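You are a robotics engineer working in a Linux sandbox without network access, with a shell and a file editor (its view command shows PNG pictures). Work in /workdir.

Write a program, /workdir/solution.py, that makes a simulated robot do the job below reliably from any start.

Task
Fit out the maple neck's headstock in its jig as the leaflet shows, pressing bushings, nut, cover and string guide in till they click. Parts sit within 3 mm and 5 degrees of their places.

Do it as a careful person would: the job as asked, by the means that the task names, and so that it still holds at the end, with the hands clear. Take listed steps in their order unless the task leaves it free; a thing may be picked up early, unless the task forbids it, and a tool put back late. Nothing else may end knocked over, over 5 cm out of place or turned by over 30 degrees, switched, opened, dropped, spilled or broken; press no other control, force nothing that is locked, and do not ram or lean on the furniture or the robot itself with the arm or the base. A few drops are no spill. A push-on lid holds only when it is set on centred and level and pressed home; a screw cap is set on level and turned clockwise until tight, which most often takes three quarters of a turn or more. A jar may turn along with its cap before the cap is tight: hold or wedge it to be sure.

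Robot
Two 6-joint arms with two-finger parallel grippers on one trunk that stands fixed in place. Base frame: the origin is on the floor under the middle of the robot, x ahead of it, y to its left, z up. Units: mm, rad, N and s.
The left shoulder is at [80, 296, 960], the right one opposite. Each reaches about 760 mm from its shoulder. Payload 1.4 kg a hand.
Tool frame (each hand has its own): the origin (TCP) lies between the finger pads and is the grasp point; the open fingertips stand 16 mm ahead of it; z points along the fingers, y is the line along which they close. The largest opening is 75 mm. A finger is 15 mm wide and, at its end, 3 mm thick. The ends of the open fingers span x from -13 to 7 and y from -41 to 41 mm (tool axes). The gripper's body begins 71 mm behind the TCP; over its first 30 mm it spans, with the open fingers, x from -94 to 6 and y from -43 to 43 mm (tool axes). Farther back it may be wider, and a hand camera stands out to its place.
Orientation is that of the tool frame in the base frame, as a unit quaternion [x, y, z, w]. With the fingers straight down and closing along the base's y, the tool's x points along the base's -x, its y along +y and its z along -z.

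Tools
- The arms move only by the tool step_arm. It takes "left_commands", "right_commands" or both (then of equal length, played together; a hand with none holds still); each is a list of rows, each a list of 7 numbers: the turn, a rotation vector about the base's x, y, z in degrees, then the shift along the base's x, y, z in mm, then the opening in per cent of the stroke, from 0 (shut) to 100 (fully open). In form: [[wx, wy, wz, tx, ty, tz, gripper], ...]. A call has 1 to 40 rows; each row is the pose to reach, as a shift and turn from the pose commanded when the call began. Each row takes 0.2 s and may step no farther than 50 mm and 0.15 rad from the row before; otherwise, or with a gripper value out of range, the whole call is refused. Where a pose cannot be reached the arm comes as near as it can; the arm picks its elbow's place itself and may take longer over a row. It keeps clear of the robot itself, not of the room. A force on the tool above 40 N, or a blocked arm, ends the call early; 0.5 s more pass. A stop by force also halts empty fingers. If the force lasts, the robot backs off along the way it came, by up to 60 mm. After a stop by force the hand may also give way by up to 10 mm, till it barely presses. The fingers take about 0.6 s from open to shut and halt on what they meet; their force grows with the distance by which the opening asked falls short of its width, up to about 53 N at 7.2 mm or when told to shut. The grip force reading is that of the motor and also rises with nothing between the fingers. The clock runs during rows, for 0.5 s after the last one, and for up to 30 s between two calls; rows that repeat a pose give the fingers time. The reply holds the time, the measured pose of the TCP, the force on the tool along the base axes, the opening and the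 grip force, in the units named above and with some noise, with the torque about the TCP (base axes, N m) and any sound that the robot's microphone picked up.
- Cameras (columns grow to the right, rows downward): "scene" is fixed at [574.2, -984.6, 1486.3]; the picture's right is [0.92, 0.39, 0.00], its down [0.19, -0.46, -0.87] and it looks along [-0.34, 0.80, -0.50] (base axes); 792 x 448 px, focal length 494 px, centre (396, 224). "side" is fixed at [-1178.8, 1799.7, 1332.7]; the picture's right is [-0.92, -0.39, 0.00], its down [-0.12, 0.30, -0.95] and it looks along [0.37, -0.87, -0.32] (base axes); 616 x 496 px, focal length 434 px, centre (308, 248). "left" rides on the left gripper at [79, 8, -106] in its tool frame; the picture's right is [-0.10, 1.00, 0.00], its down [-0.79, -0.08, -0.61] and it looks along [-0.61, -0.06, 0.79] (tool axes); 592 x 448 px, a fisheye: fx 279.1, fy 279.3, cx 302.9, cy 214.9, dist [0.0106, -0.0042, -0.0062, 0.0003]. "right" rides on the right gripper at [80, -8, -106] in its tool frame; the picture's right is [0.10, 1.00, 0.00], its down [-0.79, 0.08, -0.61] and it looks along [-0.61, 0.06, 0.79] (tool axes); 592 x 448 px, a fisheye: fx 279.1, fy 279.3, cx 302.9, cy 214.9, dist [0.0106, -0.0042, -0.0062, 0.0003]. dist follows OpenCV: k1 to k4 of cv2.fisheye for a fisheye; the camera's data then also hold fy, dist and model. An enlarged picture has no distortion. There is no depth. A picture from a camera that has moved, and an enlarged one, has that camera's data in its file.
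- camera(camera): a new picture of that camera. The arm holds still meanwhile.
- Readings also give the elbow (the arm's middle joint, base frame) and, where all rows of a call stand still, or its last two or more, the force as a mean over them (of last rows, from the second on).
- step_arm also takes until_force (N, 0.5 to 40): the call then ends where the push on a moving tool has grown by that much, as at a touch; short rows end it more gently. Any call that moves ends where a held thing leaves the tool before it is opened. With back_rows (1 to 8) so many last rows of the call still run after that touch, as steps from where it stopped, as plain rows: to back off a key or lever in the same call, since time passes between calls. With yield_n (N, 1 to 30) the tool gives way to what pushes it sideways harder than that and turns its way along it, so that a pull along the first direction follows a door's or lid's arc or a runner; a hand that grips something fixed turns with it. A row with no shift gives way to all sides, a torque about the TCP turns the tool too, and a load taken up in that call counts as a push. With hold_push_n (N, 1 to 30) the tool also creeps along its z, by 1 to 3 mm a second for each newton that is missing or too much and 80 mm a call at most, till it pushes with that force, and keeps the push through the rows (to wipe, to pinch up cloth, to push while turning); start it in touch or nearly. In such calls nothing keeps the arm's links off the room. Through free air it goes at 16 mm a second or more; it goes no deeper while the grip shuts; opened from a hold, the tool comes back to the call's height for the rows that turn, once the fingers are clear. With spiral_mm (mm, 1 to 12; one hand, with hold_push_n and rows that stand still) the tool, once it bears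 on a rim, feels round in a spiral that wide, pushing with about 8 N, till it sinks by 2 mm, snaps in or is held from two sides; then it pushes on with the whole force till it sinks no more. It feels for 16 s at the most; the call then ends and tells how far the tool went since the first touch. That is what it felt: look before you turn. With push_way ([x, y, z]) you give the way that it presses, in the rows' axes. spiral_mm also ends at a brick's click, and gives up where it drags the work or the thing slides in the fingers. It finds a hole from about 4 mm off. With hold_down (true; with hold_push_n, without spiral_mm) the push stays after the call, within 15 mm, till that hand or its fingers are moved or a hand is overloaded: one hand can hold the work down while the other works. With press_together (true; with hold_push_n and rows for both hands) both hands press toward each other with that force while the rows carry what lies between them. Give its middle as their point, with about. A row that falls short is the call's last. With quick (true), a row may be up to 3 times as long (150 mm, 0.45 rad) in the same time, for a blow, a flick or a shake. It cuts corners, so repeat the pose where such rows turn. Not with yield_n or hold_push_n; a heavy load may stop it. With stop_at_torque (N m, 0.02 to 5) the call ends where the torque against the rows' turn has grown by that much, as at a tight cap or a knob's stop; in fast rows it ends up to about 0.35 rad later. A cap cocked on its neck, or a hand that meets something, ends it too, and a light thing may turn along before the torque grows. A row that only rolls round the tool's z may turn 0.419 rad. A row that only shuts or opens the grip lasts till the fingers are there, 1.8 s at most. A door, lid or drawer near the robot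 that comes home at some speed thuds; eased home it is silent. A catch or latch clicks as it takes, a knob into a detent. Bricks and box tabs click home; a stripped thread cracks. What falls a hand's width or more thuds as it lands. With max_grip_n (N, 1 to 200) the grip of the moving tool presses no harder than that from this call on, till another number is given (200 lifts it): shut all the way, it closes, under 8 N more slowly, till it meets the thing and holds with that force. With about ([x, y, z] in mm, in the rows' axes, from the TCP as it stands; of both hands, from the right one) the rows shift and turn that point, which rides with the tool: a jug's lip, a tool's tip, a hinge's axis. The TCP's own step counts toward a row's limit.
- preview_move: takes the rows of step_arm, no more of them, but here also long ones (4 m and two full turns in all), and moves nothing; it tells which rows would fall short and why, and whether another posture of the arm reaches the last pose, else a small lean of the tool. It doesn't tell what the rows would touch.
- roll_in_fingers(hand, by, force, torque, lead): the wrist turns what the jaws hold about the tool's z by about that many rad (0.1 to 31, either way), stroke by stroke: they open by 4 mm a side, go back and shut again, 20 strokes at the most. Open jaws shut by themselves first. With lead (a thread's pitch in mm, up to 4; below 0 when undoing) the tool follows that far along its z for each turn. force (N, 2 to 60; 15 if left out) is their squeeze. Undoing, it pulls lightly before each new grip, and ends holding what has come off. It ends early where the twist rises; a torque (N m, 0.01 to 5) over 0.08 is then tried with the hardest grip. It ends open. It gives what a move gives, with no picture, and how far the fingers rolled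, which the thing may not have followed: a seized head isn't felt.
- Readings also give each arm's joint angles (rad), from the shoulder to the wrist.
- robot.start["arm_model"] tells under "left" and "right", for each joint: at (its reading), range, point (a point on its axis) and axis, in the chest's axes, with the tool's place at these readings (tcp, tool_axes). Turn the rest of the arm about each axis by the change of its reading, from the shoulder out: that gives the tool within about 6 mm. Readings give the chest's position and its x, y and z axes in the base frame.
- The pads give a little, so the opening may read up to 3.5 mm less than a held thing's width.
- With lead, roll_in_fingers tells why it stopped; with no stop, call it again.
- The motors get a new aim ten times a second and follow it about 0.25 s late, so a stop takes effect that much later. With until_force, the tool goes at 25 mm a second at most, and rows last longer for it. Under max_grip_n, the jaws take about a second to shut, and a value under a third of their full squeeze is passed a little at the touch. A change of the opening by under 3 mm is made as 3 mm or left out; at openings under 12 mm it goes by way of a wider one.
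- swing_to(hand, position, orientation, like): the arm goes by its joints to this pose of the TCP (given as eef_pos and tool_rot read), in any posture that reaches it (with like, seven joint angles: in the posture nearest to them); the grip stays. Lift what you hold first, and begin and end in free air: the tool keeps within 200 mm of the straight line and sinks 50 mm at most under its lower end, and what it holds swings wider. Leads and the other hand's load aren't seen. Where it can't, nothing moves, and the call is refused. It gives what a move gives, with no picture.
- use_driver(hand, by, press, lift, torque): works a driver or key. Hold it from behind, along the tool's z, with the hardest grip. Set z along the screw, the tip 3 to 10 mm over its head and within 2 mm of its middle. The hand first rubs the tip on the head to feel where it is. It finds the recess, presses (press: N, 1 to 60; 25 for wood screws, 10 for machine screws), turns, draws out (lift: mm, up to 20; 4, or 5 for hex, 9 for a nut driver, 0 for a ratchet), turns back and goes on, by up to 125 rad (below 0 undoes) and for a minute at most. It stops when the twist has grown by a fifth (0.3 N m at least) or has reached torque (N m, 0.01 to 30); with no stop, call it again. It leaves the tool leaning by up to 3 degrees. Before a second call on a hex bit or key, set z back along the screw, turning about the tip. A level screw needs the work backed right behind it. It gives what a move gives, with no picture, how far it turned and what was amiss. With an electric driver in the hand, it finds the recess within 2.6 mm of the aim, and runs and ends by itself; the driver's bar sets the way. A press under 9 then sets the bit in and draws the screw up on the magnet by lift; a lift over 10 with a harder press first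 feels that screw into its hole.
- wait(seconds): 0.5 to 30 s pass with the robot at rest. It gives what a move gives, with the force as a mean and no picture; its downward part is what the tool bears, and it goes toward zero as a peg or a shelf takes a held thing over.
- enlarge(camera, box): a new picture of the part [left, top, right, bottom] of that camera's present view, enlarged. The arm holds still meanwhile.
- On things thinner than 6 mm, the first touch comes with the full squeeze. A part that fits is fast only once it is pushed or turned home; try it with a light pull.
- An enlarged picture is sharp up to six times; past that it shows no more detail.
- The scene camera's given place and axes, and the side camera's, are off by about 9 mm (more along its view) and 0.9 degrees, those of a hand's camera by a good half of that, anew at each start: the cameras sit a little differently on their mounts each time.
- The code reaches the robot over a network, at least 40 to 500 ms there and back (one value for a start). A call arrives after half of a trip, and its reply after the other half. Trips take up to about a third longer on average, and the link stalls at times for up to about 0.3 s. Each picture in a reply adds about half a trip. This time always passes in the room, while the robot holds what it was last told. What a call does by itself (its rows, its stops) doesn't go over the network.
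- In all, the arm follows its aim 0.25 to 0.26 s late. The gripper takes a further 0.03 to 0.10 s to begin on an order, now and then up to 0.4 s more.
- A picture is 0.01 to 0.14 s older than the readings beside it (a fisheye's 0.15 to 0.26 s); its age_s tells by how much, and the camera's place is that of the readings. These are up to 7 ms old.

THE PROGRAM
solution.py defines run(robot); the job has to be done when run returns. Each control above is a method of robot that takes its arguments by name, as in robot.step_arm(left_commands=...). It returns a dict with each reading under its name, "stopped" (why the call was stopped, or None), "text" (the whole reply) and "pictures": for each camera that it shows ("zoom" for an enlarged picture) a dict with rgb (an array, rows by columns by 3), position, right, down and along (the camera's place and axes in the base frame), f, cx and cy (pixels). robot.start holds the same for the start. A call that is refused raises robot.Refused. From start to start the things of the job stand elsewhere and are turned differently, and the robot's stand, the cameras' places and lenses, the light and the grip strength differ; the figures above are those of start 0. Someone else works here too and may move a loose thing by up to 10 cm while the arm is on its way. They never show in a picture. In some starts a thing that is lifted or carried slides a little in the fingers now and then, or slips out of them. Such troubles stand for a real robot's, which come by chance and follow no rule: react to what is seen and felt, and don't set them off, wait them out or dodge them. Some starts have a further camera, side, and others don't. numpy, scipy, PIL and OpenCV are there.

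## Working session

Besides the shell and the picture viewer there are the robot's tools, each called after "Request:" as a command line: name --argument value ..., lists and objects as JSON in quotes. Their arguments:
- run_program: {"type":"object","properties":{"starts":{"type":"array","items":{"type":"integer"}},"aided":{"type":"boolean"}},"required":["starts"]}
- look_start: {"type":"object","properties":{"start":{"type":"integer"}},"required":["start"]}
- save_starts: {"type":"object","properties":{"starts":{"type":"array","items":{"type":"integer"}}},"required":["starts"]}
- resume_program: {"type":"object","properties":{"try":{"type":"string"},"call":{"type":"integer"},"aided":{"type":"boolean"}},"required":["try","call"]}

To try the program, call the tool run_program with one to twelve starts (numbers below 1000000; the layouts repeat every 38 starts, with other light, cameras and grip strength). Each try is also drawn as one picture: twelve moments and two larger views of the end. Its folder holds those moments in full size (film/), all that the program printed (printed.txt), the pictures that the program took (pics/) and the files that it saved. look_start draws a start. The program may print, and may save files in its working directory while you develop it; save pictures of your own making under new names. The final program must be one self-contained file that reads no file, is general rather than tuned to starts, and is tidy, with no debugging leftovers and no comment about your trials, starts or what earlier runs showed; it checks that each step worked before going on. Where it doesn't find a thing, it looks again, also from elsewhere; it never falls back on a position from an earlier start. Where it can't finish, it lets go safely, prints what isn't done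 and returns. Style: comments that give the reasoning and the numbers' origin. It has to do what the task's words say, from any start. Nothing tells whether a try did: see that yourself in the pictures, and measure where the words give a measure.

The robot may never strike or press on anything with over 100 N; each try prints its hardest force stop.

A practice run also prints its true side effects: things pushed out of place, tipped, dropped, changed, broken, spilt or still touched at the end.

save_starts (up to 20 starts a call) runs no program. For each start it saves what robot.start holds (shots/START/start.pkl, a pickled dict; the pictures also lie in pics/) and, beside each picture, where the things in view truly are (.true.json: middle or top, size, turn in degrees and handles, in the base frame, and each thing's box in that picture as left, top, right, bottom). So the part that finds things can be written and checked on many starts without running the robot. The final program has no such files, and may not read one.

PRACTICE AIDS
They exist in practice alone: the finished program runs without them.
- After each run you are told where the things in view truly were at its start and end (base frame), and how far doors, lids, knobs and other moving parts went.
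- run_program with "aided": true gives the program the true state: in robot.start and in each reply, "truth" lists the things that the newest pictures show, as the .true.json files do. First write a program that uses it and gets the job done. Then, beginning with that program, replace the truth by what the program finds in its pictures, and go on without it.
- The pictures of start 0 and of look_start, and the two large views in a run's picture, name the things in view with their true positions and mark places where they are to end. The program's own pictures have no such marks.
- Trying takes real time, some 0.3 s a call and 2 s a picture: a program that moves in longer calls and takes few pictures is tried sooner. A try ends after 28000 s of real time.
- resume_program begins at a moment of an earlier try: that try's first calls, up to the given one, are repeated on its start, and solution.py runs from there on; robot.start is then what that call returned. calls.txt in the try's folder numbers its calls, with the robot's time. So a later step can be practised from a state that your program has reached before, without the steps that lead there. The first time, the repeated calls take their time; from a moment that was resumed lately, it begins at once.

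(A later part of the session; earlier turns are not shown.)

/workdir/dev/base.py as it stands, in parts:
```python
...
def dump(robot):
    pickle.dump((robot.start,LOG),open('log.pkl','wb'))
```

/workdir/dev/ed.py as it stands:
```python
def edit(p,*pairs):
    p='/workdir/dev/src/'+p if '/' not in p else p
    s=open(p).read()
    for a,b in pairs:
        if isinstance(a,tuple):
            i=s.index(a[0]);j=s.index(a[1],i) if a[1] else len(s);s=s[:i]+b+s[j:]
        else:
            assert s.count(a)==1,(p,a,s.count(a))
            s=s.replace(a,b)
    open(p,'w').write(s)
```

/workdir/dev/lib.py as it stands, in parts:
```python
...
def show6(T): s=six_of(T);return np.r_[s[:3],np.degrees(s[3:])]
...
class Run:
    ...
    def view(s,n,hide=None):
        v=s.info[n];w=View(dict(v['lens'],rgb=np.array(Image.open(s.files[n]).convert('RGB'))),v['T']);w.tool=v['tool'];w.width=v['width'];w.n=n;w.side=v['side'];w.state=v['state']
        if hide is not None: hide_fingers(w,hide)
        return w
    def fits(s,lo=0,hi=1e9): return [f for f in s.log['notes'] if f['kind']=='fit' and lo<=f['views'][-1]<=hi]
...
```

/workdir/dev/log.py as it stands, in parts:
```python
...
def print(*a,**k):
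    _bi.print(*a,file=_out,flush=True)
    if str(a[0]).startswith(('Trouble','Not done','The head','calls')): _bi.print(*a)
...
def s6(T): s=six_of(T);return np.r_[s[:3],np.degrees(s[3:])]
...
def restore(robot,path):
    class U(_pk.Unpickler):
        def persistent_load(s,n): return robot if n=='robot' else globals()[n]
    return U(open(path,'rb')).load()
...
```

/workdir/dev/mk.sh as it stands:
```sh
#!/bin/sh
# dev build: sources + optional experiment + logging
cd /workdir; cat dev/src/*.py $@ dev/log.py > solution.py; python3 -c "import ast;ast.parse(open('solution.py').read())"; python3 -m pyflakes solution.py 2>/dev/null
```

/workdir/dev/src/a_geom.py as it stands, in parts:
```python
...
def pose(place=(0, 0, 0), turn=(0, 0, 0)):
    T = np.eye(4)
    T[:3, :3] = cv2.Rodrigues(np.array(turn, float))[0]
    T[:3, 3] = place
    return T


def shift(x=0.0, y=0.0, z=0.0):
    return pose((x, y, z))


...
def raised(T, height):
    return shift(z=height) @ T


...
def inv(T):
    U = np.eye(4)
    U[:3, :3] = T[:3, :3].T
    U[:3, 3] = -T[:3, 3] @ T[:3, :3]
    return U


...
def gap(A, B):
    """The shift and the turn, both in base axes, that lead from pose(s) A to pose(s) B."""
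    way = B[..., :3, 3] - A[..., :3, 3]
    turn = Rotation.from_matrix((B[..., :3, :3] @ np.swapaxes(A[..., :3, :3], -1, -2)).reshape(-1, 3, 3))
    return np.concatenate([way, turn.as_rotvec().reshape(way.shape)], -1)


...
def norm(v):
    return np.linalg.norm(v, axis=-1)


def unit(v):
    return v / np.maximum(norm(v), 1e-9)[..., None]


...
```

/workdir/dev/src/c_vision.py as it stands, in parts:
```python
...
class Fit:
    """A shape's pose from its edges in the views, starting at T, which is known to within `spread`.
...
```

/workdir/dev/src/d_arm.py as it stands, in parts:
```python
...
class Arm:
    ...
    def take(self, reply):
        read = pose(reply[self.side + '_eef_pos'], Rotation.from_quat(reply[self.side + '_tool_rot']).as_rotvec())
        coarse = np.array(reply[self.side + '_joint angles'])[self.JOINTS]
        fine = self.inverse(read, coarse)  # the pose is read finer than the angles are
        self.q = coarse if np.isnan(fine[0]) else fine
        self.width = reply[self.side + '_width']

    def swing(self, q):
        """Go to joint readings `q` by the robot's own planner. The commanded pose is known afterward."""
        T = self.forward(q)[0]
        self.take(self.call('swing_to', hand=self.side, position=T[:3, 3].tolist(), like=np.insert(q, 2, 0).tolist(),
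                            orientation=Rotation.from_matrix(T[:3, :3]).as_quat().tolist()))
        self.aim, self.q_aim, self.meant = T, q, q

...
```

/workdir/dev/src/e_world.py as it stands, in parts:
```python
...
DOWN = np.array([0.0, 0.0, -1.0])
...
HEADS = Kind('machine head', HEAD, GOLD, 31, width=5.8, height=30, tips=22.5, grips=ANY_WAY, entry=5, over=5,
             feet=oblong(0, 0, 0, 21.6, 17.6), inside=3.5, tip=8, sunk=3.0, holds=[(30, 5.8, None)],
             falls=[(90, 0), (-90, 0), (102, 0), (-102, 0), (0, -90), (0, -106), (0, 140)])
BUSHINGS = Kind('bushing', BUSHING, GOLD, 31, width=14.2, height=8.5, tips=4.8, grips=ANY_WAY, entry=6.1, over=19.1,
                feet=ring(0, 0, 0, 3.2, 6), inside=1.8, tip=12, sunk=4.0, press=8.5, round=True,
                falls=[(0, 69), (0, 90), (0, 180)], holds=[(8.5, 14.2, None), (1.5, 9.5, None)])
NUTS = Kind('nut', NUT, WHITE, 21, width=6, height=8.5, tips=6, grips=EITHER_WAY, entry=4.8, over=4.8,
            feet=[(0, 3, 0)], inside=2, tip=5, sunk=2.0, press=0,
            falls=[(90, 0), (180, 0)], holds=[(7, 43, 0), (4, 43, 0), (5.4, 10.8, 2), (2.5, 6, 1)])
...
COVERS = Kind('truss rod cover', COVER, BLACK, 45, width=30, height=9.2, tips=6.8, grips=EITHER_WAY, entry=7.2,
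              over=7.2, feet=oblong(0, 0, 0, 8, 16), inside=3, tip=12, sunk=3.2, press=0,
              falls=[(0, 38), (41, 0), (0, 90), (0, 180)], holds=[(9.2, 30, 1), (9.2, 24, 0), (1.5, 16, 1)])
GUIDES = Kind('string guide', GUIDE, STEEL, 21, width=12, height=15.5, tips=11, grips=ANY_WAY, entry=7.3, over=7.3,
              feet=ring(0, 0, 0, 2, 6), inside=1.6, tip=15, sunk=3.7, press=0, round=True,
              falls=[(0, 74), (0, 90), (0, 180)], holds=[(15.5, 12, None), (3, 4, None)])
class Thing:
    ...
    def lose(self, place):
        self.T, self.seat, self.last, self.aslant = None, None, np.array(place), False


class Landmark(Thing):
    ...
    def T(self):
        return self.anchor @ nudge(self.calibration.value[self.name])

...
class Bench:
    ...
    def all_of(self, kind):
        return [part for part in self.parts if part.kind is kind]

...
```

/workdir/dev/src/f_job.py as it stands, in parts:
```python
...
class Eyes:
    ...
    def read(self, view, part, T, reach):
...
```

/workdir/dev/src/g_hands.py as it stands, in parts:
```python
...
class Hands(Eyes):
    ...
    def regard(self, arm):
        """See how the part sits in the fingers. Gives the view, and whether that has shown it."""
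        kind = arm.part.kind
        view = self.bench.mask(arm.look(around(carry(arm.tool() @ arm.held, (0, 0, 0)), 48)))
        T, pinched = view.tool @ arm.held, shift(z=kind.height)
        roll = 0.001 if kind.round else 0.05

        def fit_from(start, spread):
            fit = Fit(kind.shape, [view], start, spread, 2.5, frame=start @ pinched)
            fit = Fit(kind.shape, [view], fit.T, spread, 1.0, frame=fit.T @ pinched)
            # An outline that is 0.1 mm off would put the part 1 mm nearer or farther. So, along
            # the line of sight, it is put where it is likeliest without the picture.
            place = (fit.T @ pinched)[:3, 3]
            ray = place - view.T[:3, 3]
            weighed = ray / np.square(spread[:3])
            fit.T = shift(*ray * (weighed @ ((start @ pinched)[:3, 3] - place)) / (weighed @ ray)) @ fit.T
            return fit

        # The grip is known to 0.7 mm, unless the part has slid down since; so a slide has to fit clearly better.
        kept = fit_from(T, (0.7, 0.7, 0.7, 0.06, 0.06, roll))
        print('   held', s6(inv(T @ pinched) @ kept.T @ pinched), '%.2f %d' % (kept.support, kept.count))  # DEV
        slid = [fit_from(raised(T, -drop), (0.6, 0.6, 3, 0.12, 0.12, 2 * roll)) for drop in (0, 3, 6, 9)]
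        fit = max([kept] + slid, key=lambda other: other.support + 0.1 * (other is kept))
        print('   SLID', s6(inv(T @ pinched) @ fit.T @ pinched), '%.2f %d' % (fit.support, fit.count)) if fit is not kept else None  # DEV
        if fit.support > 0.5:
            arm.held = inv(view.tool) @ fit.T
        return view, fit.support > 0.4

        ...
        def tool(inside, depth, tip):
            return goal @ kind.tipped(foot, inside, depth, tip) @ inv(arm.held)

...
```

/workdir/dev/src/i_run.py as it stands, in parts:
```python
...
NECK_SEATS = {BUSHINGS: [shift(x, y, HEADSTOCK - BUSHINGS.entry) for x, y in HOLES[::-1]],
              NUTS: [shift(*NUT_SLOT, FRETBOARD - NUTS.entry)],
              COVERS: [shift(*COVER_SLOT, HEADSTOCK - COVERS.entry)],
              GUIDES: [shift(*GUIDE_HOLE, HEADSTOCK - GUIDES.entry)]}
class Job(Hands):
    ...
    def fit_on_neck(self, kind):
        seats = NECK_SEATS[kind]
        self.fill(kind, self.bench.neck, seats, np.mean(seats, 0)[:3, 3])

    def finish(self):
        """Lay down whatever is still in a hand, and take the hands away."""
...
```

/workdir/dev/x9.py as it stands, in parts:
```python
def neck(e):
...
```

```bash
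cd /workdir && python3 - <<'E'
exec(open('/workdir/dev/ed.py').read())
edit('g_hands.py',(("        def fit_from(start, spread):","        if fit.support > 0.5:\n            arm.held"),'''        def fit_from(likely, spread, up=0.0, turn=0.0):
            place = (likely @ pinched)[:3, 3]
            start = shift(*place - up * DOWN) @ pose(turn=turn * view.tool[:3, 1]) @ shift(*-place) @ likely
            fit = Fit(kind.shape, [view], start, spread, 1.5 if up or turn else 2.5, frame=start @ pinched)
            fit = Fit(kind.shape, [view], fit.T, spread, 1.0, frame=fit.T @ pinched)
            # An outline that is 0.1 mm off would put the part 1 mm nearer or farther. So, along
            # the line of sight, it is put where it is likeliest without the picture.
            found = (fit.T @ pinched)[:3, 3]
            ray = found - view.T[:3, 3]
            weighed = ray / np.square(spread[:3])
            fit.T = shift(*ray * (weighed @ (place - found)) / (weighed @ ray)) @ fit.T
            return fit

        # The grip is known to 0.7 mm and 3 degrees. Rims and chamfers lie a millimetre apart, so a poor
        # fit is tried again from other starts: higher, lower, and turned about the line between the pads.
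        spread = (0.7, 0.7, 0.7, 0.06, 0.06, roll)
        kept = fit_from(T, spread)
        if kept.support < 0.93:
            others = [fit_from(T, spread, *start) for start in itertools.product((-1.5, 0, 1.5), (-0.12, 0, 0.12))]
            kept = max([kept] + others, key=lambda other: other.support + 0.04 * (other is kept))
        print('   held', s6(inv(T @ pinched) @ kept.T @ pinched), '%.2f %d' % (kept.support, kept.count))  # DEV
        # The part may have slid down since, but a slide has to fit clearly better.
        slid = [fit_from(raised(T, -drop), (0.6, 0.6, 3, 0.12, 0.12, 2 * roll)) for drop in (0, 3, 6, 9)]
        fit = max([kept] + slid, key=lambda other: other.support + 0.1 * (other is kept))
        print('   SLID', s6(inv(T @ pinched) @ fit.T @ pinched), '%.2f %d' % (fit.support, fit.count)) if fit is not kept else None  # DEV
'''))
E
sed -n '/def regard/,/def let_go/p' dev/src/g_hands.py | tail -12
cat > dev/t_reg.py <<'E'
exec(open('/workdir/dev/q.py').read())
KIND={'HEAD':HEADS,'BUSHING':BUSHINGS,'NUT':NUTS,'COVER':COVERS,'GUIDE':GUIDES}
rows=[];t0=time.time()
for d in sorted(glob.glob('/workdir/runs/'+sys.argv[1])):
    r=Run(d);F=r.fits()
    for i,g in enumerate(F):
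        if g['shape'] in KIND and g['a'] and tuple(g['a'][0][:4])==(0.7,0.7,0.7,0.06) and g['a'][1]==2.5:
            old=F[i+1];kind=KIND[g['shape']]
            if old['support']>0.93: continue
            v=r.view(g['views'][0],1.5);T=g['T0'];P=shift(z=kind.height);sp=g['a'][0]
            def f(up,turn):
                place=(T@P)[:3,3]
                start=shift(*place-up*DOWN)@pose(turn=turn*v.tool[:3,1])@shift(*-place)@T
                a=Fit(kind.shape,[v],start,sp,1.5 if up or turn else 2.5,frame=start@P)
                a=Fit(kind.shape,[v],a.T,sp,1.0,frame=a.T@P)
                found=(a.T@P)[:3,3];ray=unit(found-v.T[:3,3]);a.T=shift(*ray*(ray@(place-found)))@a.T
                return a
            res=[f(0,0)]+[f(*s) for s in itertools.product((-1.5,0,1.5),(-0.12,0,0.12))]
            rows.append((d[-12:],v.n,g['shape'],[x.support for x in res],[show6(inv(T@P)@x.T@P) for x in res],[x.count for x in res]))
pickle.dump(rows,open('/workdir/dev/reg.pkl','wb'));print((time.time()-t0)/len(rows))
E
(timeout 570 python3 dev/t_reg.py '059_start*' ; python3 - <<'E'
import pickle,numpy as np
np.set_printoptions(precision=1,suppress=True,linewidth=170)
rows=pickle.load(open('/workdir/dev/reg.pkl','rb'))
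for k in ('HEAD','BUSHING','NUT','COVER','GUIDE'):
    R=[r for r in rows if r[2]==k];S=np.array([r[3] for r in R])
    print(k,len(R),S[:,0].mean().round(2),'best',S.max(1).mean().round(2),'gain>0.04:',((S.max(1)-S[:,0])>0.04).sum())
    for r in R:
        b=np.argmax(r[3])
        if r[3][b]-r[3][0]>0.04: print('   ',r[0][4:],r[1],'%.2f %.2f'%(r[3][0],r[3][b]),r[4][0],r[4][b])
E
)
```

```text
            kept = max([kept] + others, key=lambda other: other.support + 0.04 * (other is kept))
        print('   held', s6(inv(T @ pinched) @ kept.T @ pinched), '%.2f %d' % (kept.support, kept.count))  # DEV
        # The part may have slid down since, but a slide has to fit clearly better.
        slid = [fit_from(raised(T, -drop), (0.6, 0.6, 3, 0.12, 0.12, 2 * roll)) for drop in (0, 3, 6, 9)]
        fit = max([kept] + slid, key=lambda other: other.support + 0.1 * (other is kept))
        print('   SLID', s6(inv(T @ pinched) @ fit.T @ pinched), '%.2f %d' % (fit.support, fit.count)) if fit is not kept else None  # DEV
        if fit.support > 0.5:
            arm.held = inv(view.tool) @ fit.T
        return view, fit.support > 0.4

    @staticmethod
    def let_go(arm, T=None):
0.39786512467168994
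HEAD 66 0.77 best 0.81 gain>0.04: 12
    start190 115 0.16 0.91 [ 0.1 -0.2  0.1  0.4  1.   0.8] [1.5 0.3 4.3 0.1 0.9 0.3]
    start190 118 0.38 0.87 [ 0.4  0.3  1.3  0.7 -3.5  0.7] [1.5 0.4 4.1 0.  0.8 0.3]
    start190 235 0.66 0.70 [-0.3 -0.3  0.3  0.6  0.6  0.3] [-0.7 -0.7  1.   0.9 -3.8 -0.3]
    _start25 88 0.79 0.87 [-0.5  0.2 -0.8 -0.9 -1.   0.1] [-0.3 -0.  -0.6 -0.7  0.4  0.7]
    _start58 111 0.76 0.87 [ 0.6  0.1  1.3 -0.5  1.2 -0.2] [ 0.4  0.1  0.9 -0.5  0.6 -0.4]
    _start58 150 0.62 0.71 [-0.4 -0.2  0.6  0.5  0.9  0.8] [-0.8 -0.3  1.4  0.4 -3.2  0. ]
    _start59 124 0.23 0.89 [ 0.1 -0.1  0.1  2.6 -5.3 -3.2] [-1.2 -0.6 -1.7 -1.5  6.9  0.1]
    _start61 88 0.75 0.80 [ 0.1  0.   0.2 -0.3  1.3 -0.1] [-0.1  0.  -0.1 -0.3  0.8 -0.3]
    _start61 138 0.72 0.82 [ 0.3  0.1  0.8 -0.3  1.   0.9] [ 0.1  0.1  0.3 -0.5  0.3  0.7]
    _start61 179 0.82 0.90 [ 0.1 -0.1 -0.1  0.4 -0.   0.3] [ 0.4 -0.4 -0.2  1.3  0.2 -0. ]
    _start62 177 0.79 0.84 [ 0.1 -1.6 -1.7  0.4  0.2  0.4] [-0.  -0.9 -1.  -4.1 -0.6 -0.3]
    _start63 170 0.69 0.74 [ 0.4 -0.4 -0.7  1.1  1.4 -0.1] [ 0.2 -0.2 -0.3  0.2  0.8  0.4]
BUSHING 47 0.85 best 0.92 gain>0.04: 16
    start160 501 0.80 0.85 [ 0.2 -0.2 -0.2 -0.9  0.6 -0. ] [ 0.2 -0.2 -0.2 -0.7  0.8  0.1]
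    start165 543 0.71 0.98 [ 0.8  0.5  0.7 -1.3 -8.  -0.2] [ 1.4  0.4  1.2 -0.7  2.  -0. ]
    start170 286 0.65 0.98 [ 0.3  0.5  1.2  6.6 -7.4  0. ] [ 0.7  0.5  1.8 -0.4  0.2  0. ]
    start190 324 0.78 0.91 [-0.4 -0.1  0.2  8.  -0.3  0. ] [-0.1  0.1  0.3 -4.3 -1.2  0. ]
    start190 327 0.85 0.99 [-0.1 -0.   0.  -0.8 -0.6 -0. ] [ 0.3  0.3  0.4 -8.4  0.6  0.1]
    _start21 366 0.79 1.00 [ 0.5  0.7  0.8 11.7  6.5  0. ] [-0.1  1.2  1.5 -0.7 -0.3 -0. ]
    _start21 369 0.72 1.00 [-0.1 -0.  -0.   0.8 -0.7  0. ] [ -0.7   0.6   0.5 -12.8  -7.   -0.3]
    _start21 576 0.88 0.93 [-0.1 -0.  -0.1  0.2 -0.3 -0. ] [-0.1  0.1 -0.  -1.1 -0.1 -0. ]
    _start58 281 0.71 0.90 [ 0.3  0.5  0.9  8.1  3.7 -0. ] [-0.1  0.7  1.5 -0.4  0.1  0. ]
    _start60 277 0.83 1.00 [-0.1  0.3  0.5 13.   2.  -0.1] [-0.1  0.7  1.2 -0.7 -0.4  0. ]
    _start60 280 0.80 1.00 [ 0.2  0.   0.  -1.6  1.   0. ] [ -0.    0.5   0.5 -13.5  -2.4   0. ]
    _start60 527 0.83 0.90 [ 0.4  0.1  0.3  2.  -1.5  0. ] [ 0.4  0.2  0.4  1.2 -1.4  0. ]
    _start60 677 0.79 0.95 [ 0.7  0.3  0.8 12.8 -6.7  0.3] [ 0.9  1.   1.5 -0.6  1.5 -0. ]
    _start60 680 0.79 1.00 [-0.2  0.1 -0.1 -0.9 -2.   0. ] [  0.2   0.7   0.5 -13.4   7.   -0.2]
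    _start60 698 0.71 0.89 [ 0.3 -0.1 -0.2  2.4  4.4  0. ] [  0.    0.8   0.3 -11.9  -3.8   0.1]
    _start61 487 0.92 0.99 [1.4 0.6 1.3 1.1 1.5 0.1] [ 1.4  0.8  1.4 -1.8  2.6  0. ]
NUT 13 0.77 best 0.83 gain>0.04: 3
    _start61 679 0.71 0.88 [ 0.   0.1  0.  -0.4  1.9 -0.1] [ 0.8  0.1  1.9 -0.8  0.2 -0.2]
    _start61 689 0.65 0.84 [-0.2  0.  -0.6  0.8  1.8  0.3] [-0.6 -0.1 -1.4  2.2  9.5  0.7]
    _start61 697 0.67 0.87 [ 0.   0.3  0.1 -2.5 -0.1  0.1] [-0.3  0.2 -0.9 -0.4  8.   0.6]
COVER 8 0.49 best 0.93 gain>0.04: 7
    start165 725 0.65 0.90 [ 0.4 -0.1  0.8  0.3 -6.   1. ] [ 0.7 -0.   1.8 -0.3 -0.6 -0.9]
    start190 811 0.42 0.99 [-0.5  0.2 -1.1 -0.2  1.7 -0.8] [ 0.3 -0.3  0.7 -0.8 10.4 -2.9]
    start190 820 0.46 0.98 [-0.1 -0.6 -0.3 -0.   4.8 -0.2] [ 0.4 -0.2  0.9  0.5 10.5  1.5]
    start190 828 0.45 0.98 [-0.3  0.  -0.6  0.2  3.1  0.4] [ 0.4 -0.3  0.9  0.5 10.2  1.4]
    start190 836 0.44 0.98 [-0.1  0.1 -0.3  0.2  1.4  0.2] [ 0.5 -0.2  1.3  0.6  9.3  1.3]
    start190 848 0.44 0.97 [-0.2  0.1 -0.5  0.4  1.8  0.3] [ 0.4 -0.2  1.1  0.7  8.9  1.4]
    start190 856 0.45 0.98 [-0.2  0.1 -0.4  0.2  2.  -0.1] [ 0.4 -0.2  1.1  0.6  8.8  1.3]
GUIDE 21 0.81 best 0.88 gain>0.04: 9
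    start190 934 0.68 0.88 [-0.1 -0.  -0.5 -7.2  4.7  0. ] [ 0.1  0.   0.3  1.1 -2.  -0. ]
    _start25 770 0.77 0.94 [ 0.8 -0.2  0.8  9.6 -5.6 -0. ] [ 0.5  0.5  1.4  1.6 -0.9 -0. ]
    _start25 785 0.87 0.92 [-0.3  0.4  0.2  1.6 -3.4 -0. ] [-0.2  0.8  0.6 -7.8  4.5 -0. ]
    _start25 788 0.88 0.92 [ 0.  -0.   0.   1.2 -1.6  0. ] [ 0.2  0.3  0.4 -9.7  7.4 -0. ]
    _start25 824 0.72 0.78 [-0.2  0.1  0.7  1.6 -7.3 -0. ] [ 0.  -0.2 -0.1  3.  11.7 -0. ]
    _start25 837 0.64 0.94 [ 0.  -0.9  0.4  0.7  0.6  0. ] [ 0.  -0.1  0.5  0.6 -1.6  0.1]
    _start25 848 0.69 0.78 [0.  0.1 0.5 0.  1.6 0. ] [ 0.   0.2  0.6 -0.2 -1.2  0. ]
    _start25 936 0.91 0.95 [-0.   0.3  0.1 -2.   2.8 -0. ] [-0.   0.4  0.4 -1.8 -9.6 -0.1]
    _start60 908 0.55 0.89 [-0.2 -0.2 -0.8 -2.4  2.2 -0. ] [ 0.1  0.2  0.7  9.5 -7.9  0.1]
```

```bash
cd /workdir && python3 - <<'E'
exec(open('/workdir/dev/ed.py').read())
edit('g_hands.py',("""            kept = max([kept] + others, key=lambda other: other.support + 0.04 * (other is kept))
""","""            kept = max([kept] + others,
                       key=lambda other: other.support + 0.04 * (other is kept) - 0.3 * norm(gap(T, other.T)[3:]))
"""))
E
cat > dev/xres2.py <<'E'

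def run(robot):
    job=restore(robot,'/workdir/runs/059_start61/ck_4.pkl');job.right.partner,job.left.partner=job.left,job.right
    r=robot.wait(seconds=0.5)
    for arm in job.arms: arm.take(r)
    job.right.opening=16;job.right.swing(job.right.q);job.busy=[job.right]
    part=job.bench.all_of(NUTS)[0];seat=job.bench.neck.T@NECK_SEATS[NUTS][0]
    part.homes.append(raised(seat,2));part.lose(seat[:3,3])
    for kind in (NUTS,COVERS,GUIDES): job.fit_on_neck(kind)
    job.finish();print('The headstock is fitted out.')
E
sh dev/mk.sh dev/xres2.py
```

```text
(no output)
```

Request:
resume_program --try "059_start61" --call 706 --aided true

```text
start 61: the program crashed; ended at 1604 s after 71 calls; force stops 0; side effects: none; picture: runs/060_start61/film.png
truly, at the start (base frame, mm): fretted maple neck middle [418.0, -69.0, 753.0], turned -89.0 degrees; gold machine head middle [508.0, -47.0, 760.0], turned -88.0 degrees; gold machine head middle [519.0, -3.0, 760.0], turned 98.0 degrees; gold machine head middle [535.0, -134.0, 760.0], turned 54.0 degrees; gold machine head middle [542.0, -216.0, 760.0], turned 116.0 degrees; gold machine head middle [558.0, -370.0, 760.0], turned -127.0 degrees; gold machine head middle [539.0, -276.0, 760.0], turned 138.0 degrees; gold bushing middle [535.0, 361.0, 757.0], turned -102.0 degrees; gold bushing middle [518.0, 319.0, 757.0], turned -96.0 degrees; gold bushing middle [533.0, 282.0, 757.0], turned -75.0 degrees; gold bushing middle [535.0, 247.0, 757.0], turned -94.0 degrees; gold bushing middle [534.0, 208.0, 757.0], turned -83.0 degrees; gold bushing middle [534.0, 155.0, 757.0], turned -83.0 degrees; truss rod cover middle [525.0, 115.0, 753.0], turned -90.0 degrees; silver string guide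 middle [525.0, 73.0, 753.0], turned -90.0 degrees; white string nut middle [525.0, 37.0, 757.0], turned -90.0 degrees
truly, at the end (base frame, mm): fretted maple neck middle [625.0, 3.0, 784.0], turned -90.0 degrees; gold machine head middle [659.0, -214.0, 777.0], turned -90.0 degrees; gold machine head middle [591.0, -290.0, 777.0], turned 90.0 degrees; gold machine head middle [591.0, -252.0, 777.0], turned 90.0 degrees; gold machine head middle [591.0, -214.0, 777.0], turned 90.0 degrees; gold machine head middle [659.0, -252.0, 777.0], turned -90.0 degrees; gold machine head middle [659.0, -290.0, 777.0], turned -90.0 degrees; gold bushing middle [604.0, -214.0, 783.0], turned 136.0 degrees; gold bushing middle [646.0, -214.0, 783.0], turned -154.0 degrees; gold bushing middle [646.0, -252.0, 783.0], turned -166.0 degrees; gold bushing middle [647.0, -290.0, 783.0], turned 163.0 degrees; gold bushing middle [604.0, -252.0, 783.0], turned -174.0 degrees; gold bushing middle [605.0, -290.0, 783.0], turned -130.0 degrees; truss rod cover middle [525.0, 115.0, 753.0], turned -90.0 degrees; silver string guide middle [525.0, 73.0, 753.0], turned -90.0 degrees; white string nut middle [625.0, -137.0, 797.0], turned -90.0 degrees
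calls 71 pics 13 real 84 s cpu 5 s
Traceback (most recent call last):
  File "solution.py", line 2409, in run
    try: _run(rec)
         ~~~~^^^^^
  File "solution.py", line 2346, in run
    for kind in (NUTS,COVERS,GUIDES): job.fit_on_neck(kind)
                                      ~~~~~~~~~~~~~~~^^^^^^
  File "solution.py", line 2289, in fit_on_neck
    self.fill(kind, self.bench.neck, seats, np.mean(seats, 0)[:3, 3])
    ~~~~~~~~~^^^^^^^^^^^^^^^^^^^^^^^^^^^^^^^^^^^^^^^^^^^^^^^^^^^^^^^^
  File "solution.py", line 2258, in fill
    self.install(kind, base, seat)
    ~~~~~~~~~~~~^^^^^^^^^^^^^^^^^^
  File "solution.py", line 1952, in install
    if kind.press is not None and attempt % 3 < 2 and self.stands_in(part, base.T @ seat):
                                                      ~~~~~~~~~~~~~~^^^^^^^^^^^^^^^^^^^^^
  File "solution.py", line 1801, in stands_in
    upright = lean_of(part.T) < 10 and not part.aslant
                                           ^^^^^^^^^^^
AttributeError: 'Thing' object has no attribute 'aslant'
```

```bash
cd /workdir; cut -c1-150 runs/060_start61/dev.txt | head -50; sh dev/mk.sh; python3 - <<'E'
import glob,re
s=sorted({int(d.split('start')[1]) for d in glob.glob('/workdir/runs/*_start*')});print(s)
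print(sorted({x%38 for x in s}))
E
```

```text
   see nut [ 632.49 -137.89  795.81  -47.29    0.3     0.73] 0.96 251
move nut [ 632.49 -136.09  793.38    0.      0.      0.54] cost 1.38 right [ 631.09 -135.02  791.38    0.06   -0.23    0.3 ] True tilt 35 lean 0
   see nut [ 633.19 -137.62  795.87  -47.28    0.26    0.6 ] 0.96 250
   land 1 [ 0.03  0.62 -0.91] [0. 0. 0.]
   grip [0.49 0.62 0.77] 4.8
   held [ 0.69 -0.32  1.61  1.82  0.19 -0.32] 0.88 81
   base [1.29 0.28 0.1  0.05 0.09 0.01] 0.99 79
   land 3 [-0.31  0.54 -1.78] [-1.01 -0.21 -1.01]
   land   [ 0.31 -2.54  3.78] [-4.88 -0.44 -0.18]
   touch  [-0.63 -3.42 -1.59] [-5.11 -0.39 -0.4 ]
   slide  [-1.2   1.86 -4.25] [-4.76  0.44  0.05]
   right  [-1.45  2.64 -4.24] [0.41 0.24 0.28]
   sink   [-1.59  0.46 -5.14] [ 0.19  0.31 -0.03]
   held [-0.01  0.28  0.02 -1.29 -0.06  0.12] 0.87 84
   base [0.54 0.82 0.   0.05 0.06 0.01] 0.99 78
   land 1 [-0.65  0.49  1.32] [0. 0. 0.]
   land   [ 0.64 -2.49  0.68] [-4.98  0.28 -0.15]
   touch  [ 2.4  -2.04 -1.47] [-4.85 -0.09 -0.11]
   slide  [ 0.92  1.04 -2.36] [-4.72 -0.17 -0.22]
   right  [-1.05  2.52 -4.71] [-0.06  0.13  0.08]
   sink   [-0.84  0.28 -4.23] [-0.02  0.07  0.05]
   line [0.93 1.39 0.46 0.11 0.15 0.1 ] 1.00 85
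   seated nut [-1.07  0.03 -0.34 -0.14  0.55 -0.31] 0.87 152
   line [ 0.65  0.67 -0.11 -0.18  0.24 -0.06] 0.97 78
   seated nut [-0.89 -0.38 -0.26 -0.02  0.5   0.22] 0.94 153
   line [0.69 0.98 0.18 0.04 0.16 0.15] 0.99 88
   land 4 [0.84 0.96 1.15] [1.2  0.82 0.3 ]
   press 9 [-6.26 -1.88 -1.15] False tilt 30
   press 14 [-7.31 -1.97 -2.72] False tilt 30
   line [1.13 1.44 0.24 0.09 0.11 0.12] 1.00 87
   seated nut [-0.59  0.18 -0.22 -0.22  0.57 -0.1 ] 0.86 153
   line [ 1.11  0.91  0.2  -0.1   0.17  0.03] 0.99 78
   seated nut [-0.32 -0.32 -0.16 -0.03  0.49  0.46] 0.94 153
   line [0.52 0.58 0.34 0.04 0.14 0.12] 1.00 87
   land 4 [ 0.18 -0.21 -0.13] [1.96 2.02 3.5 ]
   press 9 [-3.52 -1.98 -2.73] False tilt 30
   #63 heard: snap
   press 14 [-5.14 -2.04 -4.49] True tilt 30
   line [-2.44 -0.2   0.18  0.01  0.15  0.12] 0.99 85
   seated nut [-0.39  0.02 -0.15  0.13  0.42  0.07] 0.93 153
   line [ 1.31  0.68 -0.17 -0.06  0.03  0.02] 0.93 152
   line [ 1.35  1.08 -0.04 -0.    0.22  0.09] 0.99 129
   seated nut [ 0.07  0.15 -0.47 -0.03  0.18  0.1 ] 0.91 302
calls 71 pics 13 real 84 s cpu 5 s
[0, 1, 2, 3, 4, 5, 6, 7, 8, 9, 10, 11, 12, 13, 14, 15, 16, 17, 18, 19, 20, 21, 22, 23, 24, 25, 26, 27, 28, 29, 30, 31, 38, 40, 41, 44, 46, 47, 49, 50, 51, 55, 57, 58, 59, 60, 61, 62, 63, 76, 77, 79, 81, 82, 83, 85, 87, 88, 92, 94, 114, 115, 118, 121, 122, 125, 126, 129, 152, 153, 154, 155, 156, 157, 158, 159, 160, 161, 162, 163, 164, 165, 166, 167, 168, 169, 170, 171, 190, 191, 192, 193]
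[0, 1, 2, 3, 4, 5, 6, 7, 8, 9, 10, 11, 12, 13, 14, 15, 16, 17, 18, 19, 20, 21, 22, 23, 24, 25, 26, 27, 28, 29, 30, 31]
```

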